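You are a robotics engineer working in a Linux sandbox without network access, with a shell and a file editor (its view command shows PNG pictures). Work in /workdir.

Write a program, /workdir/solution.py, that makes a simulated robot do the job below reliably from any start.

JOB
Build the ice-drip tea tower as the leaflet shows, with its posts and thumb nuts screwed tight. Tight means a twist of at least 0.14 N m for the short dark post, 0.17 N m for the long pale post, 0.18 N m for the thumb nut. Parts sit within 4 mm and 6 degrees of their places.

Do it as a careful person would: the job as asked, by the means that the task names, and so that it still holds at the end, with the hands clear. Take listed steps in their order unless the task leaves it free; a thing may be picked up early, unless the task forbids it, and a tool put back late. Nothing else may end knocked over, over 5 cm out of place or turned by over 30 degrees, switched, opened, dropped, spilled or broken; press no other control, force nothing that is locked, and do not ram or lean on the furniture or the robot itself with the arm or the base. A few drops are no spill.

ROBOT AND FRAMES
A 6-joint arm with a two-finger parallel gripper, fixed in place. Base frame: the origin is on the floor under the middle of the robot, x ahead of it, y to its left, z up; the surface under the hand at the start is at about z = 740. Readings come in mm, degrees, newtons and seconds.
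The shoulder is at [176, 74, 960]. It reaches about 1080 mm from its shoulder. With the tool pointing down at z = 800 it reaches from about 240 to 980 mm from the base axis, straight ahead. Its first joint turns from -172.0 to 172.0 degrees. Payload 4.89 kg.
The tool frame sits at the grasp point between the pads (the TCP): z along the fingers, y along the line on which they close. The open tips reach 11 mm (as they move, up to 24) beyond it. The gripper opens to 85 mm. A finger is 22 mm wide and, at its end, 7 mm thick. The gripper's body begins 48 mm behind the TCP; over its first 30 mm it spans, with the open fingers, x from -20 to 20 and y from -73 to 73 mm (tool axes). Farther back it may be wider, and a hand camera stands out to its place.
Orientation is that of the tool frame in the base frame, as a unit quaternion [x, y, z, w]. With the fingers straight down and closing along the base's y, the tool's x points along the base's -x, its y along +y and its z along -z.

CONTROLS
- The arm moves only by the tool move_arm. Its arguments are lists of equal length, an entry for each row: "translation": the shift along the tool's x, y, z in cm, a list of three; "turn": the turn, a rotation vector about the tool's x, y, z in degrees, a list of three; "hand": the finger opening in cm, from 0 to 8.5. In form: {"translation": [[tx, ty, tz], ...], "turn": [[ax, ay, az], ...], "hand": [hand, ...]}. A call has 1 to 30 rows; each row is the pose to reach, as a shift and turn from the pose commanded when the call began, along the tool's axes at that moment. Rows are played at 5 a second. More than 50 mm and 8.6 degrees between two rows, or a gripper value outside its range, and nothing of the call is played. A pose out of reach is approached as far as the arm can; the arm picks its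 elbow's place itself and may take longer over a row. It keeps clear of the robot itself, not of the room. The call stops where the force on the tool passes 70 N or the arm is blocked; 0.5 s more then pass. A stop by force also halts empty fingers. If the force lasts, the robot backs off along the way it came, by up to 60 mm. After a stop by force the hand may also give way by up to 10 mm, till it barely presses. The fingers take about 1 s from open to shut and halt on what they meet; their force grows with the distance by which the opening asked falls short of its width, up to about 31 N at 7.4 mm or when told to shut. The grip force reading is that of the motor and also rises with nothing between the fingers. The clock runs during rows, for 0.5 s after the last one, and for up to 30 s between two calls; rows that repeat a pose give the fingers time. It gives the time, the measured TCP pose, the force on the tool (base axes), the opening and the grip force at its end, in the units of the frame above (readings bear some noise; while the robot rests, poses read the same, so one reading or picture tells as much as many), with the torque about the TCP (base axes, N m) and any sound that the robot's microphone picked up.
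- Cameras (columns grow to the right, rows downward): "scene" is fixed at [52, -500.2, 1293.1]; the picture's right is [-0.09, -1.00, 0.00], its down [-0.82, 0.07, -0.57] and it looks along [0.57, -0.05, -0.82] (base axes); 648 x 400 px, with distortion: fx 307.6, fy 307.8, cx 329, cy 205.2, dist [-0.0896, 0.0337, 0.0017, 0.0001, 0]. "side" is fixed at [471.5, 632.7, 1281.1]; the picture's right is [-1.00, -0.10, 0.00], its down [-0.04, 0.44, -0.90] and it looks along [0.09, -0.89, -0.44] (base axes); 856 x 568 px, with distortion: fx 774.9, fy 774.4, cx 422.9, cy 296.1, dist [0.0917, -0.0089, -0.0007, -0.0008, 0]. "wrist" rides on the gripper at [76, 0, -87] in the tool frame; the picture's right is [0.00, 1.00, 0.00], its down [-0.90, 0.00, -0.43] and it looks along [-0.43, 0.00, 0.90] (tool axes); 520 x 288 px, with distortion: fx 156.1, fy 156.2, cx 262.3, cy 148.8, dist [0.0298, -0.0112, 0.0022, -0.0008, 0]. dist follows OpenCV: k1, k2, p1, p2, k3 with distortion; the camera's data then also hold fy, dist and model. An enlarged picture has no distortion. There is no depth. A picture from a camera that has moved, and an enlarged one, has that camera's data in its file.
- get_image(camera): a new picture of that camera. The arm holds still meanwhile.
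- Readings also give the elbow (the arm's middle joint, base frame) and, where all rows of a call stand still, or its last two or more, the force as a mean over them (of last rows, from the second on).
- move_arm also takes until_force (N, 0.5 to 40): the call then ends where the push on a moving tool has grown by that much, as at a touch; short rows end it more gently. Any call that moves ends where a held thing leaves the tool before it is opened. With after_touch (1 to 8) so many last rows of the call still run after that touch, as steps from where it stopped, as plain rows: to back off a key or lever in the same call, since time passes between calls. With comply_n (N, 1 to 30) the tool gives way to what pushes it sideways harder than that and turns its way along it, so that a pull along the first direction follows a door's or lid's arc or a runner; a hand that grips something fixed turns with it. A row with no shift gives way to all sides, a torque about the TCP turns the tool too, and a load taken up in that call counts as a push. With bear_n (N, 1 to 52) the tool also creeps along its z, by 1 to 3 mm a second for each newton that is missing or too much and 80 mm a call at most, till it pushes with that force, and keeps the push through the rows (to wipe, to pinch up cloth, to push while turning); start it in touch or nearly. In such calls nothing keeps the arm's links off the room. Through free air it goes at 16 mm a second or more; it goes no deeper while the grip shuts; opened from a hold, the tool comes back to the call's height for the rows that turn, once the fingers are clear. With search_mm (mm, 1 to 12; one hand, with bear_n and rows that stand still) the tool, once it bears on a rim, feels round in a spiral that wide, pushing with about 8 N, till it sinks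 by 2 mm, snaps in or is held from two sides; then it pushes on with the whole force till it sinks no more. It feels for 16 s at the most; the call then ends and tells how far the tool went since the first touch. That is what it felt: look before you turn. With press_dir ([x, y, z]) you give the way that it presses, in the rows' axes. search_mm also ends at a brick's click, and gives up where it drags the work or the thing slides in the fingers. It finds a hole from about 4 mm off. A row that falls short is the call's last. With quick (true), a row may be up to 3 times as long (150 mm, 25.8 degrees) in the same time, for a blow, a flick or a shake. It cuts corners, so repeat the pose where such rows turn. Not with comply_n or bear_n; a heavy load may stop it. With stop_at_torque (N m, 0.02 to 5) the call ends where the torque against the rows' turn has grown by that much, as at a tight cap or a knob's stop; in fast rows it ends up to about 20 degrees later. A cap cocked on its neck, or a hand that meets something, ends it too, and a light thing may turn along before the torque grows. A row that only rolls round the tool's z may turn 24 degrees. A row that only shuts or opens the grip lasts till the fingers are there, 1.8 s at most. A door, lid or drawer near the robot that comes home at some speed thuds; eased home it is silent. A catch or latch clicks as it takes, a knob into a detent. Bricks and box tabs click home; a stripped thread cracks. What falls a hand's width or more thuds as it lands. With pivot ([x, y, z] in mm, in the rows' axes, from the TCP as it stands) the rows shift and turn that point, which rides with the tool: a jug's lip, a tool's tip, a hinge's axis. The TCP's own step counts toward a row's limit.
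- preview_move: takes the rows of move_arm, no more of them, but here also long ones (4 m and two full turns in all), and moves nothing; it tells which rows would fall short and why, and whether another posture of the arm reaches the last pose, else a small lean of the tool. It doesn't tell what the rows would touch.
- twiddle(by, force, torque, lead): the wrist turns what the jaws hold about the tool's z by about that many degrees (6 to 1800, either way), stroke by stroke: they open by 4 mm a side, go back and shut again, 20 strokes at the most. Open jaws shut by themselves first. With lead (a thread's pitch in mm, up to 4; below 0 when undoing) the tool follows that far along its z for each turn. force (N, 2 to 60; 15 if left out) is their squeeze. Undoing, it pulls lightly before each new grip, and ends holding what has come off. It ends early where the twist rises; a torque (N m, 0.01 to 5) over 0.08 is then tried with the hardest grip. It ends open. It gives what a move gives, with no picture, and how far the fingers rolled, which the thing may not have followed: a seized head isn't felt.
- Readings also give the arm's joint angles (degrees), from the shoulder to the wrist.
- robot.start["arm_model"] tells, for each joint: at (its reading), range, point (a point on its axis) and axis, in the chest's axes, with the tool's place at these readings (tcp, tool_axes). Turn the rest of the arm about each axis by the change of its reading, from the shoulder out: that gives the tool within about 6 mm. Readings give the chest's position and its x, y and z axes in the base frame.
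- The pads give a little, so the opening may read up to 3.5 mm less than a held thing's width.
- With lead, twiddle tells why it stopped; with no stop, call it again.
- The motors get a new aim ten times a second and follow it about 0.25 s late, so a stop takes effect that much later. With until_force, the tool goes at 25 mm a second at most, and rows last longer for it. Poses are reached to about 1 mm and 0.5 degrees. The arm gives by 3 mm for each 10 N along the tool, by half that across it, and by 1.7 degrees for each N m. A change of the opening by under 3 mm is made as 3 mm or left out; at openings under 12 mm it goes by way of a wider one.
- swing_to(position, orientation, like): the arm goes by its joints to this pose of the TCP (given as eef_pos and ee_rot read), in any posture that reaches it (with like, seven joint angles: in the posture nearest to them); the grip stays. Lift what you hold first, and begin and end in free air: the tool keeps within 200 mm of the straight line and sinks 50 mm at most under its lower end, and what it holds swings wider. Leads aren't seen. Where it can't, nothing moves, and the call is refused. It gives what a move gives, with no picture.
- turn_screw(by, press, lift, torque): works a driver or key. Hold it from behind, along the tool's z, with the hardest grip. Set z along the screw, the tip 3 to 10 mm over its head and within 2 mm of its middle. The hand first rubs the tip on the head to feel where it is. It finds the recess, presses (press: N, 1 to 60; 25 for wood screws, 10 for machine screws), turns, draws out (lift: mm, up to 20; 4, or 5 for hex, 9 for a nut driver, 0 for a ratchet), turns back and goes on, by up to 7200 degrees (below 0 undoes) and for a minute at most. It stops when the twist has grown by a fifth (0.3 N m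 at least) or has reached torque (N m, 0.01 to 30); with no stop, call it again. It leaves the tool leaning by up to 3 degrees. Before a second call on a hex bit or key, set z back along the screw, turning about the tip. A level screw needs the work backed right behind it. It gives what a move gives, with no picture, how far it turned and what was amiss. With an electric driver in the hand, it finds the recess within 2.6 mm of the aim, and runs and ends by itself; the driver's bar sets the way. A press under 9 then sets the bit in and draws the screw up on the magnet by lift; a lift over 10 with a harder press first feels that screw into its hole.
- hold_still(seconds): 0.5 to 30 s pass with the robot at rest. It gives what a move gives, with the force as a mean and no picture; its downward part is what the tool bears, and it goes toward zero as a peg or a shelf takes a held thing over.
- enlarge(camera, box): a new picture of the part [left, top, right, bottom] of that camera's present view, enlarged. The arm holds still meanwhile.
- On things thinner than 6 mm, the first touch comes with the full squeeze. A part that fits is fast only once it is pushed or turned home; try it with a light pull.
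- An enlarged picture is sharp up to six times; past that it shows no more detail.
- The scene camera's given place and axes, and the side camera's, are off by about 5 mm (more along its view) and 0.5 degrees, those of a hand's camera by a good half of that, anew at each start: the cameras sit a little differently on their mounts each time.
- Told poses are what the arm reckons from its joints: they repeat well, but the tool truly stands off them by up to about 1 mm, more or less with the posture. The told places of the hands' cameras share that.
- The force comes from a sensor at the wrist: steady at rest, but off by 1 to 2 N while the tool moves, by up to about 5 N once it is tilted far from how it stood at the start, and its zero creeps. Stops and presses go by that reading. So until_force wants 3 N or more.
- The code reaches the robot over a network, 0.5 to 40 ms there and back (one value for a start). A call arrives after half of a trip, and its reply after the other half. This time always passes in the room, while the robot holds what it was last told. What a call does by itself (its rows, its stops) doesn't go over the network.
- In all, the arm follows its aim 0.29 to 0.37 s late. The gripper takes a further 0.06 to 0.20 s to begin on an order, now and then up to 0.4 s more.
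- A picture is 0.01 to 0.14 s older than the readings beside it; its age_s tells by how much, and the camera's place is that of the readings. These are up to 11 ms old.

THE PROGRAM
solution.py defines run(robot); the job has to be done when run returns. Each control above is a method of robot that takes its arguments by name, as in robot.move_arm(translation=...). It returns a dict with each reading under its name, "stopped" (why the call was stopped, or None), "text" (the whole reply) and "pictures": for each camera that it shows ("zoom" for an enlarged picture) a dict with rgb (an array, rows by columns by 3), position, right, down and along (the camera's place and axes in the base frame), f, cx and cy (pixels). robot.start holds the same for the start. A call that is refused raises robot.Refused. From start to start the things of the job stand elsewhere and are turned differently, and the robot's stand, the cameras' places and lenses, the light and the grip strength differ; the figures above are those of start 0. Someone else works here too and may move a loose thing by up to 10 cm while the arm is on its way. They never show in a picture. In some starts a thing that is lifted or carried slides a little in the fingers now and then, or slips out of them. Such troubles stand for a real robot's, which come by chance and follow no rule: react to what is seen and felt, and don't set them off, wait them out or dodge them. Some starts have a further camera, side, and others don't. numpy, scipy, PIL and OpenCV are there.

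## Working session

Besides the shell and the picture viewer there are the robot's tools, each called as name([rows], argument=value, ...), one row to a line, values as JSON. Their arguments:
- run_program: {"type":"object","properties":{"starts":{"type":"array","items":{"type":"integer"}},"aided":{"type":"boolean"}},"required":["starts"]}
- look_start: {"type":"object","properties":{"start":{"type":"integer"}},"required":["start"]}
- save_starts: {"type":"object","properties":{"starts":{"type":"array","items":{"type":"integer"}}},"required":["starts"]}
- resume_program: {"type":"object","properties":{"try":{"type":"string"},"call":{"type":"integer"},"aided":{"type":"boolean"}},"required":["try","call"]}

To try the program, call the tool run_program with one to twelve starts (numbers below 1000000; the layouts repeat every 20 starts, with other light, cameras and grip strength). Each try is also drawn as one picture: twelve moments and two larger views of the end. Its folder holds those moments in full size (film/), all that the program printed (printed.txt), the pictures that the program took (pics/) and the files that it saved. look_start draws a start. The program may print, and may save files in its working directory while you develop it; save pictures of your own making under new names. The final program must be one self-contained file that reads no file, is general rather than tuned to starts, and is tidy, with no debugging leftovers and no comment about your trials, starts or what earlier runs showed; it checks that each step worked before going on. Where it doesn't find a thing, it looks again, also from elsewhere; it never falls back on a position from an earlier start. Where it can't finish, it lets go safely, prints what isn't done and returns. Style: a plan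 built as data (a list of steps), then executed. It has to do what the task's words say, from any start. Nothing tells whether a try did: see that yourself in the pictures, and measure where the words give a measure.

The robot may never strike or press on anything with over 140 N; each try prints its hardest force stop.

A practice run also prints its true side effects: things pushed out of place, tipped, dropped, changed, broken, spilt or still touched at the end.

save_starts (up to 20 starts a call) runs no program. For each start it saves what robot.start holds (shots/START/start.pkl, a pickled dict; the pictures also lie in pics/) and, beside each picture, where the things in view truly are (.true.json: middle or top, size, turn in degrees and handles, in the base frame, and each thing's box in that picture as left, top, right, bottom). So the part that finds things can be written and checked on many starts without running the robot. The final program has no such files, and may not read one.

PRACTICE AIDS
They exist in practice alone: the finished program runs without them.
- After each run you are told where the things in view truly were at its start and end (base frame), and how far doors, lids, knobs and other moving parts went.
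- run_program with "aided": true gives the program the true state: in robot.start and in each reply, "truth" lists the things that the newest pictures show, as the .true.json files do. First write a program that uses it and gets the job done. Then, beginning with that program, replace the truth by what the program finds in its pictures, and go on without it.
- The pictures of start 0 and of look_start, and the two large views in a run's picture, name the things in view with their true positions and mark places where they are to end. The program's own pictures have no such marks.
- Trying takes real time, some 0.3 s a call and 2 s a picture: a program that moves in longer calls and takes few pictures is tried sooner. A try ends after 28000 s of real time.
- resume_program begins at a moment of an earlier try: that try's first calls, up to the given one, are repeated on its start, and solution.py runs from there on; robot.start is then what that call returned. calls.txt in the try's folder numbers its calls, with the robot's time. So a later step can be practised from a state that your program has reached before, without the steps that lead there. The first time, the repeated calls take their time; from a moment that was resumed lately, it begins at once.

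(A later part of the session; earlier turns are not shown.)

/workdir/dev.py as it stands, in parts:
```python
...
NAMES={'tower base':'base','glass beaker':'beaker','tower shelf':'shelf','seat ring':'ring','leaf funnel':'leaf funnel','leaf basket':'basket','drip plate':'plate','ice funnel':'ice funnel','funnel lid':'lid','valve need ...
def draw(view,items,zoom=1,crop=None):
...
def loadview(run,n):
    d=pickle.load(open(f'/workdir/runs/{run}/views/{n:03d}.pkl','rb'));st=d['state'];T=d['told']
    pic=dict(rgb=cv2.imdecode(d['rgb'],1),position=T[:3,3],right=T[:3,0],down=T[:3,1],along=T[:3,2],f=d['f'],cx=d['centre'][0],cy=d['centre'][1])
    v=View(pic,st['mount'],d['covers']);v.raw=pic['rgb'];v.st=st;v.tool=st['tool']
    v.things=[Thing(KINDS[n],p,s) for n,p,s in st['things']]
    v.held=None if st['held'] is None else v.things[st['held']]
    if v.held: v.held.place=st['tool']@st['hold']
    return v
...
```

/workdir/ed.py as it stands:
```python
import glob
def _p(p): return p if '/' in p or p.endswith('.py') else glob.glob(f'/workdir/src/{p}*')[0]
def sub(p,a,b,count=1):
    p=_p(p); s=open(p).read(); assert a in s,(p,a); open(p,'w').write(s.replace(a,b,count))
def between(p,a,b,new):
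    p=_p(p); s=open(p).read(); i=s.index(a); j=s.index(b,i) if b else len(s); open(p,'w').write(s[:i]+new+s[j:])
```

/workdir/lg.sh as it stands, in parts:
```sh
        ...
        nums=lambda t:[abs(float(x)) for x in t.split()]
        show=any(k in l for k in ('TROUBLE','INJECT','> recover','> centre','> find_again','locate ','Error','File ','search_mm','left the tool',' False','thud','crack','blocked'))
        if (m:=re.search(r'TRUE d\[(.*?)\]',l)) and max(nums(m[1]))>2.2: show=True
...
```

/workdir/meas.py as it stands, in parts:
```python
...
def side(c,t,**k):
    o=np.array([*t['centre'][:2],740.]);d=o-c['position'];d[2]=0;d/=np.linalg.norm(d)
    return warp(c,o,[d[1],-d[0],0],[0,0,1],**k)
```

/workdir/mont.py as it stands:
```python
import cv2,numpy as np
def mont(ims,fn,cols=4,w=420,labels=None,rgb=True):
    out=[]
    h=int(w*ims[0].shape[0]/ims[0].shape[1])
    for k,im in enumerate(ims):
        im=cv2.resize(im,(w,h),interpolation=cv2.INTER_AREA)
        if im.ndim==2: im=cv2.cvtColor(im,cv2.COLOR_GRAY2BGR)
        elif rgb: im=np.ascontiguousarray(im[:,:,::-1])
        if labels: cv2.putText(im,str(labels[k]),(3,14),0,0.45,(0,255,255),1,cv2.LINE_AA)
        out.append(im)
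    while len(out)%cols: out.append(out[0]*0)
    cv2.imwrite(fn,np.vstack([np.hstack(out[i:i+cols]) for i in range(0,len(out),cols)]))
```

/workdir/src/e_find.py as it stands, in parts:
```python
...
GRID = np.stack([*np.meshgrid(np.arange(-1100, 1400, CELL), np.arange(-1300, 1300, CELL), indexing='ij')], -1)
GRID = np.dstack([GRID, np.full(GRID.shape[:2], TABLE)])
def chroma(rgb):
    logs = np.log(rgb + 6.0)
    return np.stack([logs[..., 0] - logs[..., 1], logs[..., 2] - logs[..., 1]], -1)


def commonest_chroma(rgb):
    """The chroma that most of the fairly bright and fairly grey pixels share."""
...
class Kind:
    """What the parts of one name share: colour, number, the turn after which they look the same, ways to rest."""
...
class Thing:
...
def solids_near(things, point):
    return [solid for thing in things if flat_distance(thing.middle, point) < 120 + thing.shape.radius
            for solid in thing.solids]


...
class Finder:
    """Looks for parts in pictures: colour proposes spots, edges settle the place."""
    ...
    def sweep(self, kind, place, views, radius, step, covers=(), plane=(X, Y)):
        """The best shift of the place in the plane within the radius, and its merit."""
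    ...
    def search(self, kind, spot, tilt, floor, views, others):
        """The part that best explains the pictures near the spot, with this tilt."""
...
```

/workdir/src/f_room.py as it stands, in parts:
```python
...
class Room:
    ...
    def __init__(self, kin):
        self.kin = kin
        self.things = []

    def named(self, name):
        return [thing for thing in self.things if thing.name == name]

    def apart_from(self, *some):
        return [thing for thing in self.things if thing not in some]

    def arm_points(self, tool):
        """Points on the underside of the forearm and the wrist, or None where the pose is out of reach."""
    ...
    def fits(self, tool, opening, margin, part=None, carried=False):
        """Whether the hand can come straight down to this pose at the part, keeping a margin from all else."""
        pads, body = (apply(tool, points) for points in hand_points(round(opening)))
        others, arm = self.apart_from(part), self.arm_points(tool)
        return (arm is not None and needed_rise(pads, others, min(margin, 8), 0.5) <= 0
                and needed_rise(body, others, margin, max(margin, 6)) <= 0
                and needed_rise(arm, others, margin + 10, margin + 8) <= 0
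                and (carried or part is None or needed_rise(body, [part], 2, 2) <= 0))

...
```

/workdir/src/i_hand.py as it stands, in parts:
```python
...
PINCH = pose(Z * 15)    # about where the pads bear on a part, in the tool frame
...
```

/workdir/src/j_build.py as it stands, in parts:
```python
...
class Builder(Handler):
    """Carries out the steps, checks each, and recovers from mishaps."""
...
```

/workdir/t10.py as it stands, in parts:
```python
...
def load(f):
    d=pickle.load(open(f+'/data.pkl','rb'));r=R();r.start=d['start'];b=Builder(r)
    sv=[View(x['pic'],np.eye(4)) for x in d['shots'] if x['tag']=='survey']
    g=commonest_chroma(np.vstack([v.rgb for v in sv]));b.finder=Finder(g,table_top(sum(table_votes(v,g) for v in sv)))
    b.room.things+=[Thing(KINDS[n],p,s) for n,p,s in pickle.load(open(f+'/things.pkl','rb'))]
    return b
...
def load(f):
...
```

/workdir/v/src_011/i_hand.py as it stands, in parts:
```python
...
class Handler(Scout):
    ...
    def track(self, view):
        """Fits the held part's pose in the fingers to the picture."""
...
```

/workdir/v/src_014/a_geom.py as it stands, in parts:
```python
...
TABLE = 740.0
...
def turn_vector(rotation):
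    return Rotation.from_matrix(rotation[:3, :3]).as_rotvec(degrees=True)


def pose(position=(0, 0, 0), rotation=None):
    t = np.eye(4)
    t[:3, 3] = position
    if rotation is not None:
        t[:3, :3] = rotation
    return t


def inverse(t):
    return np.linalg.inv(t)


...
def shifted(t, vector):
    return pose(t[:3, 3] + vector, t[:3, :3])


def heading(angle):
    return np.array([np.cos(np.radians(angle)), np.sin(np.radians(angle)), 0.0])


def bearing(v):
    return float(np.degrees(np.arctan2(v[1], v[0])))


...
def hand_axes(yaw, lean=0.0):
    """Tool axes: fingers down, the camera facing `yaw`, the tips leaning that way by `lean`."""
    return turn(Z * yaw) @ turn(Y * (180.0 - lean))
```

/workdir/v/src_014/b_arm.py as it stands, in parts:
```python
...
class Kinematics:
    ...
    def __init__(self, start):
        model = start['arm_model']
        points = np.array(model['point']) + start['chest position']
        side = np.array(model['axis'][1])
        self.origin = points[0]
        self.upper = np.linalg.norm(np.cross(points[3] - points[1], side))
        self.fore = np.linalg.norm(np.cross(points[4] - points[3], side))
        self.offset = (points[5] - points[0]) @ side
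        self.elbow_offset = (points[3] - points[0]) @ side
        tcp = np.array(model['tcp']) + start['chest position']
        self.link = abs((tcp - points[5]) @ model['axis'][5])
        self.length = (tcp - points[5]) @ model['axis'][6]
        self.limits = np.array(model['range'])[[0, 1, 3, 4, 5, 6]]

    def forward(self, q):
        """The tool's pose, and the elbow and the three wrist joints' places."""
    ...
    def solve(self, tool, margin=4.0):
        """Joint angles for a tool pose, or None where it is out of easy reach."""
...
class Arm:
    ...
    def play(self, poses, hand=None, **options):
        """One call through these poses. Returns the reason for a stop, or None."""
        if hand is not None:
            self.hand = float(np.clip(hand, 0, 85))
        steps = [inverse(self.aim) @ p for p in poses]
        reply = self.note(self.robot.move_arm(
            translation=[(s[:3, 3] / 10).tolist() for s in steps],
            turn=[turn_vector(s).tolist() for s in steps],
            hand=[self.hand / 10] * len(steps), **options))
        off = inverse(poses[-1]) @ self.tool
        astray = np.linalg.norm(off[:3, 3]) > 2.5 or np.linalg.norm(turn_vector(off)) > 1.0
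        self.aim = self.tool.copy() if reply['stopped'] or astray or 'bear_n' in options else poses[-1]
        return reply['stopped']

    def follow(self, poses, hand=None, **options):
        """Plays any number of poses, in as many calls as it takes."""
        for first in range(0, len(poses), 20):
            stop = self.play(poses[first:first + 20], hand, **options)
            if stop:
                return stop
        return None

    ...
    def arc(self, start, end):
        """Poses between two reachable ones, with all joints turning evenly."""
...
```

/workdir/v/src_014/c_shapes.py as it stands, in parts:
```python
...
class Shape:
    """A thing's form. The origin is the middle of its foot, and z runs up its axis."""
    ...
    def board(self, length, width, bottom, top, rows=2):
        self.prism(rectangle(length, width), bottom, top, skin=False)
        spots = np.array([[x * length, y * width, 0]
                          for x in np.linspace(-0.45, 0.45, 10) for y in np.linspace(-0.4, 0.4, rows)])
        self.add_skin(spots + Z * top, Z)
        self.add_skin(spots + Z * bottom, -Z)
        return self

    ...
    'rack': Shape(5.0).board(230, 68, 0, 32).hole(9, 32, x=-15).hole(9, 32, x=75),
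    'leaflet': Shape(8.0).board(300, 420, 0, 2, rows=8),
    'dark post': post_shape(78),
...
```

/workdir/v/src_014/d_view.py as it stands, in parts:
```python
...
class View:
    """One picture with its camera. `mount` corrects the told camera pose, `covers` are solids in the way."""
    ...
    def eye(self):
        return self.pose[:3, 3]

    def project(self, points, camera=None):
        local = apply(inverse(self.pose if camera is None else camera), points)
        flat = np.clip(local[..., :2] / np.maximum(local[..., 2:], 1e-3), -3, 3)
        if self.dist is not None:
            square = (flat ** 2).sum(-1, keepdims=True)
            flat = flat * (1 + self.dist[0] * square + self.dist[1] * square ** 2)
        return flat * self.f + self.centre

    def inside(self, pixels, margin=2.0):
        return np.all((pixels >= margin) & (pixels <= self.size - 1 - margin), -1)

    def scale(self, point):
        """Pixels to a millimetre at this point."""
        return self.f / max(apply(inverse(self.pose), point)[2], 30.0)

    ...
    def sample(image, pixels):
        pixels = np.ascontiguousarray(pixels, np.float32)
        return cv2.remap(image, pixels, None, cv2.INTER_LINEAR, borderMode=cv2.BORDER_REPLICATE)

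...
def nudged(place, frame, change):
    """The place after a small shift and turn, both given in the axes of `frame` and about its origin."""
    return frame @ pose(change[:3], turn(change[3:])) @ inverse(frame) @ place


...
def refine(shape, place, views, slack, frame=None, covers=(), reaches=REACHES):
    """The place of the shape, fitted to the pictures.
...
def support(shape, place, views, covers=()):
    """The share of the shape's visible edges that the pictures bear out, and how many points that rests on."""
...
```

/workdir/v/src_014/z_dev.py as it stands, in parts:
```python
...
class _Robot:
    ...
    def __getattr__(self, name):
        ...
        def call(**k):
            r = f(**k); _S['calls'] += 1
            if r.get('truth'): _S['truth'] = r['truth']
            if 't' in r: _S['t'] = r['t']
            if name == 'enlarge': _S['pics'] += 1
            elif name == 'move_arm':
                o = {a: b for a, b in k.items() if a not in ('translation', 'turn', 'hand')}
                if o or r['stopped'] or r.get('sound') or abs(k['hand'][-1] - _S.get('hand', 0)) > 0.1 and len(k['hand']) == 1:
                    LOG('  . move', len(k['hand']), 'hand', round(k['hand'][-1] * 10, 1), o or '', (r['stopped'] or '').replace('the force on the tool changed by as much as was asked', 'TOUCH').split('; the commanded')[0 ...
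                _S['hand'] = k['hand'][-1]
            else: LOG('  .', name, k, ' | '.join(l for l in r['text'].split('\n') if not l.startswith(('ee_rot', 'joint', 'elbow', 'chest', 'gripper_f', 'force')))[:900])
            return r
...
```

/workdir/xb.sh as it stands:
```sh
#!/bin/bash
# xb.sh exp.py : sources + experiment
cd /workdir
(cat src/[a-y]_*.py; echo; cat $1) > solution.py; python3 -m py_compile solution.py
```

```bash
cd /workdir && cat > t31.py <<'P'
from dev import *
seen=set()
for f in sorted(glob.glob('runs/01[1-5]*/start.pkl'))+sorted(glob.glob('shots/*/start.pkl')):
    s=pickle.load(open(f,'rb'));k=f.split('/')[1].split('start')[-1]
    if k in seen or 'wrist' not in s['pictures']: continue
    seen.add(k)
    v=View(s['pictures']['wrist'],np.eye(4));g=commonest_chroma(v.rgb)
    near=GRID[np.linalg.norm((GRID-s['eef_pos'])[...,:2],axis=-1)<130]
    px=v.project(near);rgb=v.sample(v.rgb,px[v.inside(px)][None])
    g2=commonest_chroma(rgb)
    S=glob.glob(os.path.dirname(f)+'/state_*.pkl');g3=pickle.load(open(S[0],'rb'))['grey'] if S else None
    print(k,g,g2,g3,'share',(np.linalg.norm(chroma(rgb)-g2,axis=-1)<0.06).mean().round(2),'level',np.median(rgb[...,1]).round(), '<<<' if np.linalg.norm(g-g2)>0.04 else '')
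P
python3 t31.py; head -20 runs/015_start45/log.txt | cut -c1-200; ls runs/015_start45/views | wc -l
```

```text
0 [ 0.02 -0.11] [ 0.03 -0.11] [ 0.02 -0.1 ] share 0.99 level 76.0 
21 [ 0.03 -0.13] [ 0.03 -0.13] [ 0.03 -0.13] share 0.73 level 100.0 
26 [ 0.03 -0.1 ] [ 0.13 -0.31] [ 0.04 -0.1 ] share 0.56 level 108.0 <<<
39 [ 0.03 -0.11] [ 0.03 -0.1 ] [ 0.03 -0.11] share 0.9 level 115.0 
52 [ 0.01 -0.11] [ 0.01 -0.1 ] [ 0.01 -0.11] share 0.4 level 93.0 
55 [-0.02 -0.09] [-0.02 -0.08] [-0.02 -0.08] share 0.95 level 89.0 
56 [ 0.05 -0.13] [ 0.05 -0.12] [ 0.05 -0.13] share 0.67 level 102.0 
57 [ 0.09 -0.18] [ 0.09 -0.17] [ 0.08 -0.17] share 0.75 level 80.0 
42 [ 0.05 -0.13] [ 0.05 -0.13] [ 0.05 -0.13] share 0.44 level 99.0 
44 [ 0.06 -0.14] [ 0.06 -0.14] [ 0.06 -0.14] share 0.54 level 120.0 
47 [ 0.06 -0.15] [ 0.05 -0.14] [ 0.06 -0.15] share 0.55 level 117.0 
48 [ 0.04 -0.11] [ 0.14 -0.31] [ 0.04 -0.12] share 0.66 level 107.0 <<<
49 [ 0.08 -0.17] [ 0.08 -0.15] [ 0.08 -0.16] share 0.6 level 117.0 
53 [ 0.03 -0.12] [ 0.04 -0.12] [ 0.03 -0.11] share 0.96 level 77.0 
54 [ 0.05 -0.12] [ 0.04 -0.11] [ 0.04 -0.11] share 0.89 level 91.0 
43 [ 0.04 -0.15] [ 0.04 -0.13] [ 0.04 -0.15] share 0.82 level 127.0 
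45 [ 0.1 -0.3] [ 0.1  -0.29] None share 0.36 level 127.0 
46 [-0.  -0.1] [-0.  -0.1] [-0.01 -0.1 ] share 0.32 level 98.0 
50 [ 0.05 -0.13] [ 0.05 -0.12] [ 0.04 -0.12] share 0.85 level 102.0 
51 [ 0.06 -0.15] [ 0.06 -0.14] [ 0.06 -0.15] share 0.6 level 122.0 
58 [ 0.04 -0.13] [ 0.04 -0.12] [ 0.04 -0.13] share 0.78 level 113.0 
1 [ 0.05 -0.13] [ 0.05 -0.13] None share 0.56 level 107.0 
10 [ 0.06 -0.14] [ 0.06 -0.13] None share 0.83 level 98.0 
11 [ 0.02 -0.13] [ 0.02 -0.12] None share 0.9 level 102.0 
12 [ 0.05 -0.14] [ 0.05 -0.14] None share 0.05 level 118.0 
13 [ 0.03 -0.14] [ 0.03 -0.13] None share 0.8 level 122.0 
14 [ 0.11 -0.18] [ 0.11 -0.17] None share 0.89 level 93.0 
15 [ 0.07 -0.14] [ 0.07 -0.13] None share 0.6 level 94.0 
16 [ 0.04 -0.14] [ 0.05 -0.14] None share 0.9 level 90.0 
17 [-0.   -0.11] [-0.  -0.1] None share 0.6 level 103.0 
18 [ 0.04 -0.12] [ 0.04 -0.12] None share 0.78 level 85.0 
19 [ 0.01 -0.11] [ 0.01 -0.1 ] None share 0.91 level 86.0 
2 [ 0.04 -0.14] [ 0.04 -0.13] None share 0.8 level 85.0 
3 [ 0.1  -0.29] [ 0.01 -0.09] None share 0.79 level 114.0 <<<
4 [ 0.11 -0.3 ] [ 0.01 -0.1 ] None share 0.63 level 107.0 <<<
5 [ 0.03 -0.12] [ 0.03 -0.12] None share 0.23 level 125.0 
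6 [ 0.04 -0.11] [ 0.03 -0.11] None share 0.32 level 106.0 
7 [ 0.03 -0.12] [ 0.03 -0.12] None share 0.53 level 174.0 
8 [ 0.05 -0.16] [nan nan] None share 0.0 level 109.0 
9 [ 0.04 -0.15] [ 0.04 -0.14] None share 0.54 level 117.0 
[   0.0 c0 p0] inject /workdir/runs/015_start45 {'upper ring', 'first pale post', 'basket', 'leaf funnel'}
[   0.0 c0 p0] > survey
[   0.0 c0 p0]  > scan_table
[  28.7 c31 p15]  < scan_table (view1,view2,view3,view4,view5,view6) cpu1.9
[  28.7 c31 p15]  !! TROUBLE the base is not to be seen
[  28.7 c31 p15] > survey
[  28.7 c31 p15]  > scan_table
[  57.2 c56 p27]  < scan_table (view16,view17,view18,view19,view20,view21) cpu1.4
[  57.2 c56 p27]  !! TROUBLE the base is not to be seen
27
numpy/_core/fromnumeric.py:3860: RuntimeWarning: Mean of empty slice.
  return _methods._mean(a, axis=axis, dtype=dtype,
numpy/_core/_methods.py:136: RuntimeWarning: invalid value encountered in divide
  ret = um.true_divide(
```

```bash
cd /workdir && python3 - <<'P'
from ed import *
between('e_find','def commonest_chroma','def largest_patch','''def table_chroma(rgb):
    """The chroma of the table: a grey that many of the brighter pixels share, less yellow than floor and walls."""
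    values = chroma(rgb[rgb[..., 1] > 45])
    counts, *sides = np.histogram2d(*values.T, bins=(40, 32), range=[[-0.2, 0.2], [-0.3, 0.02]])
    counts = ndimage.gaussian_filter(counts, 1.5) * np.exp(sides[1][1:] / 0.06)
    grey = np.array([side[i] + 0.005 for side, i in zip(sides, np.unravel_index(counts.argmax(), counts.shape))])
    for _ in range(2):
        grey = np.median(values[np.linalg.norm(values - grey, axis=1) < 0.06], axis=0)
    return grey


''')
P
grep -l commonest_chroma *.py src/*.py | grep -v solution.py | xargs sed -i 's/commonest_chroma/table_chroma/g'; python3 t31.py 2>/dev/null | awk '{printf "%s | ", $0; if (NR%2==0) print ""}' | sed 's/share [0-9.]* level [0-9.]*//g'
```

```text
0 [ 0.02 -0.11] [ 0.03 -0.11] [ 0.02 -0.1 ]   | 21 [ 0.03 -0.13] [ 0.03 -0.13] [ 0.03 -0.13]   | 
26 [ 0.03 -0.1 ] [ 0.03 -0.09] [ 0.04 -0.1 ]   | 39 [ 0.03 -0.11] [ 0.03 -0.1 ] [ 0.03 -0.11]   | 
52 [ 0.01 -0.11] [ 0.01 -0.1 ] [ 0.01 -0.11]   | 55 [-0.02 -0.09] [-0.02 -0.08] [-0.02 -0.08]   | 
56 [ 0.05 -0.13] [ 0.05 -0.12] [ 0.05 -0.13]   | 57 [ 0.09 -0.18] [ 0.09 -0.17] [ 0.08 -0.17]   | 
42 [ 0.05 -0.13] [ 0.05 -0.13] [ 0.05 -0.13]   | 44 [ 0.06 -0.14] [ 0.06 -0.14] [ 0.06 -0.14]   | 
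47 [ 0.06 -0.15] [ 0.05 -0.14] [ 0.06 -0.15]   | 48 [ 0.04 -0.11] [ 0.14 -0.31] [ 0.04 -0.12]  <<< | 
49 [ 0.08 -0.17] [ 0.08 -0.15] [ 0.08 -0.16]   | 53 [ 0.03 -0.12] [ 0.04 -0.12] [ 0.03 -0.11]   | 
54 [ 0.05 -0.12] [ 0.04 -0.11] [ 0.04 -0.11]   | 43 [ 0.04 -0.15] [ 0.04 -0.13] [ 0.04 -0.15]   | 
45 [ 0.  -0.1] [ 0.  -0.1] None   | 46 [-0.  -0.1] [-0.  -0.1] [-0.01 -0.1 ]   | 
50 [ 0.05 -0.13] [ 0.05 -0.12] [ 0.04 -0.12]   | 51 [ 0.06 -0.15] [ 0.06 -0.14] [ 0.06 -0.15]   | 
58 [ 0.04 -0.13] [ 0.04 -0.12] [ 0.04 -0.13]   | 1 [ 0.05 -0.13] [ 0.05 -0.13] None   | 
10 [ 0.06 -0.14] [ 0.06 -0.13] None   | 11 [ 0.02 -0.13] [ 0.02 -0.12] None   | 
12 [ 0.05 -0.14] [ 0.05 -0.14] None   | 13 [ 0.03 -0.14] [ 0.03 -0.13] None   | 
14 [ 0.11 -0.18] [ 0.11 -0.17] None   | 15 [ 0.07 -0.14] [ 0.07 -0.13] None   | 
16 [ 0.04 -0.14] [ 0.05 -0.14] None   | 17 [-0.   -0.11] [-0.  -0.1] None   | 
18 [ 0.04 -0.12] [ 0.04 -0.12] None   | 19 [ 0.01 -0.11] [ 0.01 -0.1 ] None   | 
2 [ 0.04 -0.14] [ 0.04 -0.13] None   | 3 [ 0.01 -0.09] [ 0.01 -0.09] None   | 
4 [ 0.02 -0.11] [ 0.01 -0.1 ] None   | 5 [ 0.03 -0.12] [ 0.03 -0.12] None   | 
6 [ 0.03 -0.11] [ 0.03 -0.11] None   | 7 [ 0.03 -0.12] [ 0.03 -0.12] None   | 
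8 [ 0.05 -0.16] [nan nan] None   | 9 [ 0.04 -0.15] [ 0.04 -0.14] None   | 
```

```bash
cd /workdir && python3 - <<'P'
from ed import *
sub('b_arm',"""        self.limits = np.array(model['range'])[[0, 1, 3, 4, 5, 6]]
""","""        self.limits = np.array(model['range'])[[0, 1, 3, 4, 5, 6]]
        self.limits[0, 0] = -107.0      # farther round, the forearm would meet the robot's camera mast
""")
sub('b_arm','''        """One call through these poses. Returns the reason for a stop, or None."""''','''        """One call through these poses. Returns the reason why it ended early, or None."""''')
sub('b_arm',"""        self.aim = self.tool.copy() if reply['stopped'] or astray or 'bear_n' in options else poses[-1]
        return reply['stopped']
""","""        stop = reply['stopped'] or reply.get('out of reach, approached as far as the arm can')
        self.aim = self.tool.copy() if stop or astray or 'bear_n' in options else poses[-1]
        return stop
""")
sub('f_room',"""        self.things = []

    def named""","""        self.things = []
        self.pedestal = Thing(Kind('pedestal', 'slate', 1, 360, (0,)), pose([32, -82, TABLE]))

    def named""")
sub('f_room',"""        others, arm = self.apart_from(part), self.arm_points(tool)
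""","""        others, arm = self.apart_from(part) + [self.pedestal], self.arm_points(tool)
""")
sub('c_shapes',"""    'leaflet': Shape(8.0)""","""    'pedestal': Shape(20.0).board(280, 340, 0, 100),
    'leaflet': Shape(8.0)""")
sub('z_dev',"if o or r['stopped'] or","if any(x.startswith('out of reach') for x in r): LOG('  !! SHORT', r['out of reach, approached as far as the arm can'], np.array(r['eef_pos']))\n                if o or r['stopped'] or")
P
sed -i "s/('TROUBLE','INJECT'/('TROUBLE','SHORT','INJECT'/" lg.sh
cat > t32.py <<'P'
from dev import *
for f in sorted(glob.glob('shots/*/start.pkl'),key=lambda f:int(f.split('/')[1])):
    T={}
    for g in glob.glob(os.path.dirname(f)+'/pics/*.true.json'):
        d=json.load(open(g));d=d if isinstance(d,list) else d.get('things',d)
        for t in d:
            if t['name'] in NAMES: T[t['name'],tuple(np.round(t['centre']))]=t
    q=[]
    for (n,c),t in T.items():
        d=np.array(c)-[60,0,0];r=np.hypot(*d[:2]);q.append((round(bearing(d)-np.degrees(np.arcsin(134/r))),round(r),n))
    print(f.split('/')[1],len(T),sorted(q)[:2],min(q,key=lambda x:x[1]))
P
python3 t32.py
```

```text
0 16 [(-98, 516, 'drip plate'), (-92, 690, 'seat ring')] (-40, 461, 'seat ring')
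1 16 [(-93, 677, 'glass beaker'), (-89, 928, 'leaf basket')] (-63, 504, 'seat ring')
2 16 [(-98, 520, 'thumb nut'), (-95, 740, 'funnel lid')] (-42, 424, 'long pale post')
3 16 [(-96, 546, 'seat ring'), (-94, 363, 'seat ring')] (-82, 307, 'glass beaker')
4 16 [(-102, 706, 'funnel lid'), (-99, 417, 'drip plate')] (-69, 347, 'short dark post')
5 16 [(-91, 500, 'drip plate'), (-85, 449, 'seat ring')] (-71, 438, 'funnel lid')
6 16 [(-99, 634, 'leaf basket'), (-92, 805, 'glass beaker')] (-66, 488, 'short dark post')
7 16 [(-90, 462, 'drip plate'), (-85, 670, 'valve needle')] (-40, 441, 'short dark post')
8 16 [(-86, 700, 'glass beaker'), (-83, 399, 'drip plate')] (-83, 399, 'drip plate')
9 16 [(-85, 607, 'leaf funnel'), (-79, 397, 'seat ring')] (-79, 397, 'seat ring')
10 16 [(-95, 529, 'drip plate'), (-92, 670, 'leaf basket')] (-70, 425, 'leaf funnel')
11 16 [(-79, 481, 'leaf funnel'), (-77, 568, 'funnel lid')] (-47, 413, 'glass beaker')
12 16 [(-86, 647, 'seat ring'), (-79, 562, 'funnel lid')] (-51, 502, 'seat ring')
13 16 [(-99, 598, 'leaf funnel'), (-92, 712, 'seat ring')] (-67, 424, 'short dark post')
14 16 [(-92, 652, 'seat ring'), (-89, 577, 'drip plate')] (-50, 414, 'short dark post')
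15 16 [(-79, 832, 'leaf basket'), (-78, 652, 'seat ring')] (-73, 479, 'funnel lid')
16 16 [(-94, 672, 'seat ring'), (-87, 632, 'glass beaker')] (-70, 539, 'drip plate')
17 16 [(-86, 522, 'seat ring'), (-80, 661, 'drip plate')] (-67, 487, 'seat ring')
18 16 [(-99, 663, 'funnel lid'), (-97, 456, 'leaf basket')] (-77, 407, 'thumb nut')
19 16 [(-106, 533, 'ice funnel'), (-101, 428, 'seat ring')] (-48, 371, 'thumb nut')
```

```bash
cd /workdir && cat > x3.py <<'P'
import re
np.set_printoptions(precision=1, suppress=True, linewidth=200)
def run(robot):
    b = Builder(robot); arm = b.arm; k = b.kin; k.limits[0,0] = -170
    def prev(poses):
        steps = [inverse(arm.tool) @ p for p in poses]
        r = robot.preview_move(translation=[(s[:3, 3] / 10).tolist() for s in steps], turn=[turn_vector(s).tolist() for s in steps], hand=[8.5] * len(steps))
        t = r.get('would fall short')
        return (int(re.search(r'row (\d+)', t)[1]) - 1, re.search(r'\(row \d+: (.*?);', t)[1][-22:]) if t else (None, '')
    def at(a, r, z, yaw, lean): return pose(k.origin * [1, 1, 0] + heading(a) * r + Z * z, hand_axes(a + yaw, lean))
    arm.follow(arm.arc(arm.aim, at(-60, 560, 1050, 0, 0)))
    for r, z, yaw, lean in ((400, 1070, 0, 0), (400, 900, 180, 0), (560, 1070, 0, 0), (560, 760, 0, 0), (760, 1070, 0, 14), (860, 760, 0, 0), (560, 760, 0, 45), (960, 800, 0, 45)):
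        ps = [at(a, r, z, yaw, lean) for a in np.arange(-82, -111, -1.0)]
        i, why = prev(ps)
        print('mast', r, z, yaw, lean, None if i is None else (k.solve(ps[i], -5), why))
    for a in (-75, -55, -30, 0, 30):
        for yaw, lean in ((0, 0), (180, 0), (90, 0), (0, 30), (0, 54)):
            ps = [at(a, r, 755, yaw, lean) for r in np.arange(600, 235, -13.0)]
            i, why = prev(ps)
            mine = next((j for j, p in enumerate(ps) if not (k.solve(p) is not None and b.room.fits(shifted(p, Z * 20), 85, 2.5))), None)
            print(a, yaw, lean, 'robot', None if i is None else 600 - 13 * i, why, 'mine', None if mine is None else 600 - 13 * mine, end=' | ')
        print()
P
./xb.sh x3.py
```

```text
(no output)
```

run_program(starts=[43], aided=true)

```text
start 43: the program ran to its end; ended at 4 s after 34 calls; force stops 0; side effects: none; picture: runs/017_start43/film.png
truly, at the start (base frame, mm): tower base middle [560.0, -373.0, 757.0], turned -48.0 degrees; glass beaker middle [230.0, -256.0, 773.0], turned -12.0 degrees; tower shelf middle [708.0, -52.0, 757.0], turned -152.0 degrees; seat ring middle [139.0, -540.0, 749.0], turned -96.0 degrees; tower shelf middle [751.0, -131.0, 757.0], turned -152.0 degrees; seat ring middle [173.0, -345.0, 749.0], turned -67.0 degrees; leaf funnel middle [450.0, -562.0, 776.0], turned 80.0 degrees; leaf basket middle [397.0, -106.0, 758.0], turned -84.0 degrees; drip plate middle [297.0, -454.0, 748.0], turned -84.0 degrees; ice funnel middle [409.0, -389.0, 786.0], turned -42.0 degrees; funnel lid middle [193.0, -620.0, 748.0], turned 150.0 degrees; valve needle middle [287.0, -604.0, 796.0], turned -135.0 degrees; short dark post middle [644.0, -277.0, 752.0], turned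 -37.0 degrees; long pale post middle [559.0, -10.0, 797.0], turned -145.0 degrees; thumb nut middle [350.0, -280.0, 748.0], turned 30.0 degrees; short dark post middle [417.0, -220.0, 752.0], turned 12.0 degrees
truly, at the end (base frame, mm): tower base middle [560.0, -373.0, 757.0], turned -48.0 degrees; glass beaker middle [230.0, -256.0, 773.0], turned -12.0 degrees; tower shelf middle [708.0, -52.0, 757.0], turned -152.0 degrees; seat ring middle [139.0, -540.0, 749.0], turned -96.0 degrees; tower shelf middle [751.0, -131.0, 757.0], turned -152.0 degrees; seat ring middle [173.0, -345.0, 749.0], turned -67.0 degrees; leaf funnel middle [450.0, -562.0, 776.0], turned 80.0 degrees; leaf basket middle [397.0, -106.0, 758.0], turned -84.0 degrees; drip plate middle [297.0, -454.0, 748.0], turned -84.0 degrees; ice funnel middle [409.0, -389.0, 786.0], turned -42.0 degrees; funnel lid middle [193.0, -620.0, 748.0], turned 150.0 degrees; valve needle middle [287.0, -604.0, 796.0], turned -135.0 degrees; short dark post middle [644.0, -277.0, 752.0], turned -37.0 degrees; long pale post middle [559.0, -10.0, 797.0], turned -145.0 degrees; thumb nut middle [350.0, -280.0, 748.0], turned 30.0 degrees; short dark post middle [417.0, -220.0, 752.0], turned 12.0 degrees
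mast 400 1070 0 0 (array([-107.6,  -15.1,  113.7,   98.5,   90. ,  -19.6]), " meet the robot's body")
mast 400 900 180 0 (array([-101.6,   -4.3,  132.4,  128.1,   90. ,  160.4]), '(1 is at the shoulder)')
mast 560 1070 0 0 (array([-115.8,    7.8,   92.3,  100.1,   90. ,  -13.8]), " meet the robot's body")
mast 560 760 0 0 (array([-111.8,   31.1,  114. ,  145.2,   90. ,  -13.8]), " meet the robot's body")
mast 760 1070 0 14 (array([-112. ,   28.5,   69.2,  111.4,   87.4,  -10.7]), " meet the robot's body")
mast 860 760 0 0 None
mast 560 760 0 45 (array([-118.2,   46.1,  136. ,  225.3,   75.9,  -14.6]), " meet the robot's body")
mast 960 800 0 45 None
-75 0 0 robot 262  meet the robot's body mine 288 | -75 180 0 robot 600 (1 is at the shoulder) mine 288 | -75 90 0 robot 288  meet the robot's body mine 340 | -75 0 30 robot 379  meet the robot's body mine 405 | -75 0 54 robot 548  meet the robot's body mine 600 | 
-55 0 0 robot 262  meet the robot's body mine 288 | -55 180 0 robot 262  meet the robot's body mine 288 | -55 90 0 robot 262  meet the robot's body mine 301 | -55 0 30 robot 379  meet the robot's body mine 379 | -55 0 54 robot 561  meet the robot's body mine 600 | 
-30 0 0 robot 262  meet the robot's body mine 275 | -30 180 0 robot 262  meet the robot's body mine 275 | -30 90 0 robot 262  meet the robot's body mine 275 | -30 0 30 robot 379  meet the robot's body mine 379 | -30 0 54 robot 535  meet the robot's body mine 600 | 
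0 0 0 robot 262  meet the robot's body mine 275 | 0 180 0 robot 262  meet the robot's body mine 275 | 0 90 0 robot 262  meet the robot's body mine 275 | 0 0 30 robot 379  meet the robot's body mine 379 | 0 0 54 robot 470  meet the robot's body mine 600 | 
30 0 0 robot 262  meet the robot's body mine 275 | 30 180 0 robot 262  meet the robot's body mine 275 | 30 90 0 robot 600 (1 is at the shoulder) mine 275 | 30 0 30 robot 379  meet the robot's body mine 379 | 30 0 54 robot 457  meet the robot's body mine 600 |
```

```bash
cd /workdir && sed -i 's/self.limits\[0, 0\] = -107.0 /self.limits[0, 0] = -108.0 /' src/b_arm.py && cat t17.py; grep -h "track" runs/015_start{39,50}/log.txt | grep -E "d\[[^]]*-[2-9]\.[0-9]? ?\]" | cut -c1-170
```

```text
from dev import *
import re
from multiprocessing import Pool
def tracked(run):
    return [int(m[1]) for l in open(f'runs/{run}/log.txt') if (m:=re.search(r'track view(\d+)',l))]
def fit(finder,part,tool,hold,view,covers):
    shape,place=part.shape,tool@hold
    frame=tool@pose(Z*15)
    starts=[finder.sweep(part.kind,nudged(place,frame,[0,0,0,0,a,0]),[view],11,1.4,covers,tool[:3,::2][:,:2].T) for a in range(-9,10,3)]
    starts=[place]+[p for p,_ in sorted(starts,key=lambda x:-x[1])[:3]]
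    fits=[refine(shape,p,[view],[3,0.3,3,0.5,3,0],frame,covers) for p in starts]
    sc=[support(shape,p,[view],covers)[0] for p in fits]
    sc[0]+=0.03
    i=int(np.argmax(sc));return fits[i],sc[i],i
def one(a):
    run,n=a
    v=loadview(run,n);part=v.held
    if part is None: return None
    F=Finder(v.st['grey'],np.ones((5,5),bool))
    covers=[s for t in v.things if t is not part and flat_distance(t.middle,part.middle)<t.shape.radius+part.shape.radius+30 for s in t.solids]
    hold=v.st['hold'];t0=time.process_time()
    p,s,i=fit(F,part,v.tool,hold,v,covers);dt=time.process_time()-t0
    rng=np.random.default_rng(n);errs=[]
    for k in range(3):
        h=nudged(inverse(v.tool)@p,pose(Z*15),[rng.uniform(-4,4),0,rng.uniform(-9,2),0,rng.uniform(-8,8),0])
        q,s2,_=fit(F,part,v.tool,h,v,covers)
        errs.append(f'{np.linalg.norm(q[:3,3]-p[:3,3]):.1f}/{angle_between(q[:3,2],p[:3,2]):.1f}')
    d=(inverse(v.tool)@p)[:3,3]-hold[:3,3]
    return f"{run[4:]} {n} {part.name:11s} s{s:.2f} i{i} foot{d.round(1)} r{turn_vector(inverse(v.tool)@p@inverse(hold)).round(1)[:2]} {' '.join(errs)} {dt:.1f}s", max(float(e.split('/')[0]) for e in errs), np.abs(d).max(), s
if __name__=='__main__':
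    jobs=[(r,n) for r in ['011_start0','011_start21','011_start26','011_start39'] for n in tracked(r)]
    with Pool(4) as P: R=[r for r in P.map(one,jobs) if r]
    print(len(R))
    for t,e,d,s in R:
        if e>1.0 or d>1.3 or s<0.55: print(t)
[ 111.1 c74 p31]     track view31 change [0.2 0.4 0.1] [0.1 0.1] sup 0.55 z55.5 tilt0.1 TRUE d[-0.6 -0.1 -4. ] tilt0
[ 113.8 c77 p32]     track view32 change [ 0.5 -0.1  0.2] [-0.   0.6] sup 0.59 z32.0 tilt0.6 TRUE d[-0.5 -0.7 -3.5] tilt0
[ 115.7 c79 p33]     track view33 change [ 0.3 -0.   0.3] [-0.   0.2] sup 0.63 z31.7 tilt0.8 TRUE d[-0.3 -0.9 -3.2] tilt0
[ 119.0 c81 p34]     track view34 change [-0.   0.1  0. ] [0.  0.1] sup 0.64 z31.6 tilt1.0 TRUE d[-0.2 -1.1 -3.1] tilt0
[ 121.0 c83 p35]     track view35 change [0.4 0.  0.2] [-0.7  0.3] sup 0.62 z55.5 tilt1.0 TRUE d[ 0.6 -0.8 -4. ] tilt1
[ 122.9 c85 p36]     track view36 change [0.2 0.  0.1] [-0.1  0.2] sup 0.61 z56.2 tilt0.4 TRUE d[ 0.2 -1.6 -3.7] tilt1
[ 125.1 c88 p37]     track view37 change [-0.   0.1 -0.1] [0.  0.3] sup 0.64 z37.3 tilt0.2 TRUE d[ 0.  -1.3 -3.8] tilt1
[ 127.0 c90 p38]     track view38 change [-0.1  0.  -0. ] [0.1 0.1] sup 0.62 z33.4 tilt0.7 TRUE d[ 0.6 -1.5 -3.9] tilt0
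[ 144.4 c92 p39]     track view39 change [ 0.1 -0.2 -0.1] [0.6 0.6] sup 0.63 z32.0 tilt0.4 TRUE d[ 0.3 -1.7 -3.5] tilt0
[ 146.9 c94 p40]     track view40 change [0.1 0.1 0.1] [-1.6  0. ] sup 0.54 z53.7 tilt2.1 TRUE d[ 0.  -0.6 -4.2] tilt3
[ 593.8 c251 p84]     track view84 change [ 0.4 -0.1  0.1] [0.1 0.3] sup 0.57 z144.2 tilt0.2 TRUE d[-0.3  0.6 -2.7] tilt0
[ 596.9 c254 p85]     track view85 change [ 0.2 -0.   0.1] [0.  0.3] sup 0.64 z119.4 tilt0.4 TRUE d[-0.1  0.5 -2.9] tilt0
[ 598.8 c256 p86]     track view86 change [ 0.  -0.   0.1] [-0.1  0.1] sup 0.63 z119.3 tilt0.5 TRUE d[-0.1  0.5 -2.8] tilt0
```

```bash
cd /workdir && cat > t33.py <<'P'
from dev import *
import re
from multiprocessing import Pool
cv2.setNumThreads(1)
def tracked(run):
    return [int(m[1]) for l in open(f'runs/{run}/log.txt') if (m:=re.search(r'track view(\d+)',l))]
def one(a):
    run,n=a
    v=loadview(run,n);part=v.held
    if part is None: return None
    F=Finder(v.st['grey'],np.ones((5,5),bool))
    covers=solids_near([t for t in v.things if t is not part],part.middle);tool=v.tool;pinch=tool@PINCH
    def fitted(place, slack):
        place = refine(part.shape, place, [v], [slack, 0.3, slack, 0.7, slack, 0], pinch, covers)
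        return support(part.shape, place, [v], covers)[0], place
    t0=time.process_time()
    fits=[fitted(part.place,0.3)]
    starts=[F.sweep(part.kind, nudged(part.place, pinch, [0,0,0,0,s,0]),[v],11,1.4,covers,tool[:3,:3].T[::2]) for s in range(-9,10,3)]
    starts.sort(key=lambda s:-s[1])
    fits+=[fitted(p,3) for p in [part.place]+[p for p,_ in starts[:3]]]
    dt=time.process_time()-t0
    c=[t for t in v.st['truth'] or () if t['name'].endswith(part.name) and np.linalg.norm(t['centre']-part.middle)<25]
    if not c: return None
    err=[c[0]['centre']-Thing(part.kind,p).middle for _,p in fits]
    return run,n,part.name,[s for s,_ in fits],err,dt,[Thing(part.kind,p).tilt for _,p in fits],c[0]['tilt']
if __name__=='__main__':
    runs=[os.path.basename(d) for d in sorted(glob.glob('runs/01[45]_*'))]
    jobs=[(r,n) for r in runs for n in tracked(r)]
    with Pool(2) as P: R=[r for r in P.map(one,jobs,4) if r]
    pickle.dump(R,open('v/track.pkl','wb'))
    print(len(R),np.mean([r[5] for r in R]))
P
cat > t34.py <<'P'
from dev import *
R=pickle.load(open('v/track.pkl','rb'))
for run,n,name,s,e,dt,tilts,tt in R:
    i=1+int(np.argmax(s[1:]))
    if s[i]>s[0]+0.03 or np.linalg.norm(e[0])>2.4: print(run[4:],n,name,f's {s[0]:.2f}->{s[i]:.2f}',e[0].round(1),e[i].round(1),f'tilt {tilts[0]:.1f}->{tilts[i]:.1f} ({tt})')
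P
OMP_NUM_THREADS=1 OPENBLAS_NUM_THREADS=1 timeout 570 python3 t33.py && python3 t34.py
```

```text
418 0.11743003860287088
start42 160 needle s 0.60->0.68 [0.1 0.8 0.5] [-2.1  6.  -1.2] tilt 0.9->9.5 (1)
start42 161 needle s 0.51->0.61 [-0.4 -0.1  0.2] [-2.1  4.1  3.3] tilt 0.1->2.0 (0)
start44 160 needle s 0.53->0.61 [-0.6 -0.1 -0.1] [-2.2  2.5  2.4] tilt 0.1->0.9 (0)
start47 29 dark post s 0.79->0.79 [2.4 0.8 0.9] [2.4 0.8 1. ] tilt 0.3->0.3 (0)
start47 42 dark post s 0.88->0.89 [-1.4  1.6  1.3] [-1.4  1.6  1.2] tilt 0.2->0.2 (0)
start47 156 needle s 0.60->0.65 [-0.2  1.2  0.2] [-0.1 -0.1  1.9] tilt 1.2->4.4 (3)
start47 157 needle s 0.55->0.73 [ 0.4  0.7 -0. ] [0.4 0.7 1.6] tilt 0.5->2.2 (1)
start48 148 needle s 0.68->0.72 [-0.4 -1.1  0.3] [ 1.7 -3.2 -0.9] tilt 0.3->2.4 (1)
start49 160 needle s 0.55->0.63 [-0.4 -0.5  0. ] [-1.9  0.9  2. ] tilt 0.4->0.4 (0)
start53 69 pale post s 0.68->0.77 [ 0.7 -0.4 -1.4] [0.4 0.3 0.2] tilt 0.2->0.1 (0)
start53 149 needle s 0.56->0.67 [0.3 1.4 0.1] [-1.8  5.7 -2.6] tilt 1.2->9.3 (3)
start53 150 needle s 0.39->0.49 [-0.7  0.5 -0.3] [ 0.  -0.7  0.3] tilt 0.1->2.4 (1)
start55 88 leaf funnel s 0.71->0.78 [-0.3  0.3 -1.3] [-1.2 -1.2 -0. ] tilt 0.5->0.1 (1)
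start55 89 leaf funnel s 0.83->0.93 [ 0.2  0.9 -1.2] [-2.5 -2.   0.2] tilt 0.8->0.3 (1)
start55 157 needle s 0.51->0.64 [-0.3  1.8  0.2] [-3.2  5.8 -4.1] tilt 0.9->10.4 (3)
start55 158 needle s 0.47->0.66 [-0.3  1.4 -0.1] [ 0.5 -0.2  0.4] tilt 0.2->3.0 (1)
start39 31 dark post s 0.55->0.80 [-0.6 -0.1 -4. ] [-0.5 -0.3 -0.1] tilt 0.1->0.1 (0)
start39 32 dark post s 0.59->0.79 [-0.5 -0.7 -3.5] [-0.9 -0.2  0.7] tilt 0.6->0.2 (0)
start39 33 dark post s 0.63->0.78 [-0.3 -0.9 -3.2] [-0.8 -0.3  0.6] tilt 0.8->0.1 (0)
start39 34 dark post s 0.64->0.78 [-0.2 -1.1 -3.1] [-0.7 -0.6  0.4] tilt 1.0->0.1 (0)
start39 35 dark post s 0.62->0.79 [ 0.6 -0.8 -4. ] [-0.2 -0.   0.1] tilt 1.0->1.0 (1)
start39 36 dark post s 0.61->0.75 [ 0.2 -1.6 -3.7] [-0.8 -0.5  0.7] tilt 0.4->0.3 (1)
start39 37 dark post s 0.64->0.79 [ 0.  -1.3 -3.8] [-0.7 -0.4  0.1] tilt 0.2->0.4 (1)
start39 38 dark post s 0.62->0.79 [ 0.6 -1.5 -3.9] [-0.5 -0.2  0.3] tilt 0.7->0.6 (0)
start39 39 dark post s 0.63->0.79 [ 0.3 -1.7 -3.5] [-0.6 -0.6  0.7] tilt 0.4->0.3 (0)
start39 40 dark post s 0.54->0.77 [ 0.  -0.6 -4.2] [-0.9  0.2  0.6] tilt 2.1->3.1 (3)
start39 41 dark post s 0.61->0.79 [ 0.9 -1.9 -2.8] [-0.6 -0.4  0.8] tilt 2.4->0.6 (1)
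start39 168 needle s 0.60->0.65 [-0.3  0.1  0.3] [-2.8  3.8  0.2] tilt 2.1->6.4 (2)
start39 169 needle s 0.62->0.71 [-0.8  0.3  0.4] [-1.9  2.   2.4] tilt 0.4->0.3 (0)
start46 67 beaker s 0.71->0.77 [-0.2 -0.3 -0.2] [-0.2 -0.3  0.3] tilt 0.2->1.6 (0)
start50 84 pale post s 0.57->0.74 [-0.3  0.6 -2.7] [-0.3  0.7  0.8] tilt 0.2->0.3 (0)
start50 85 pale post s 0.64->0.77 [-0.1  0.5 -2.9] [-0.4  1.   0.3] tilt 0.4->0.1 (0)
start50 86 pale post s 0.63->0.77 [-0.1  0.5 -2.8] [-0.3  0.9  0.1] tilt 0.5->0.1 (0)
start50 87 pale post s 0.68->0.75 [ 0.1  0.  -1.6] [-0.2  0.8  0.2] tilt 0.1->0.1 (0)
start51 120 leaf funnel s 0.42->0.76 [-0.1  0.8 -3. ] [-0.6  0.9 -0.2] tilt 0.5->1.4 (1)
start51 141 shelf s 0.41->0.86 [ 0.3 -0.3 -5.8] [ 0.4  1.2 -0. ] tilt 0.3->0.2 (0)
start51 192 needle s 0.58->0.64 [0.3 0.6 0.3] [-3.4  4.7 -3.4] tilt 1.9->11.0 (2)
start51 193 needle s 0.65->0.73 [ 0.7 -0.1 -0. ] [-2.3  2.9  3.2] tilt 0.2->1.5 (0)
start54 152 needle s 0.52->0.56 [-0.7  0.5  0.1] [-2.8  3.   1.9] tilt 0.7->1.9 (1)
```

```bash
cd /workdir && python3 - <<'P'
from dev import *
ims=[]
for run,n in (('014_start42',160),('014_start42',161),('014_start55',157)):
    v=loadview(run,n);v.rgb=(255*(v.raw/255.)**0.55).astype(np.float32)/1.3
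    ims+= [draw(v,[],3,(v.held.middle,60)),draw(v,[(v.held.shape,v.held.place)],3,(v.held.middle,60))]
    print(v.scale(v.held.middle), v.st['hold'].round(2)[:3])
mont(ims[::2]+ims[1::2],'v/a.png',cols=3,w=540)
P
```

```text
2.0930613408965892 [[ -0.05   1.    -0.03   1.67]
 [  1.     0.05   0.     0.  ]
 [  0.    -0.03  -1.   109.17]]
3.1505695881433566 [[ -0.05   1.    -0.03   2.14]
 [  1.     0.05  -0.01   1.12]
 [ -0.01  -0.03  -1.   109.36]]
2.0938475480421106 [[ -0.17   0.98  -0.01   0.39]
 [  0.98   0.17   0.     0.  ]
 [  0.    -0.01  -1.   110.87]]
```

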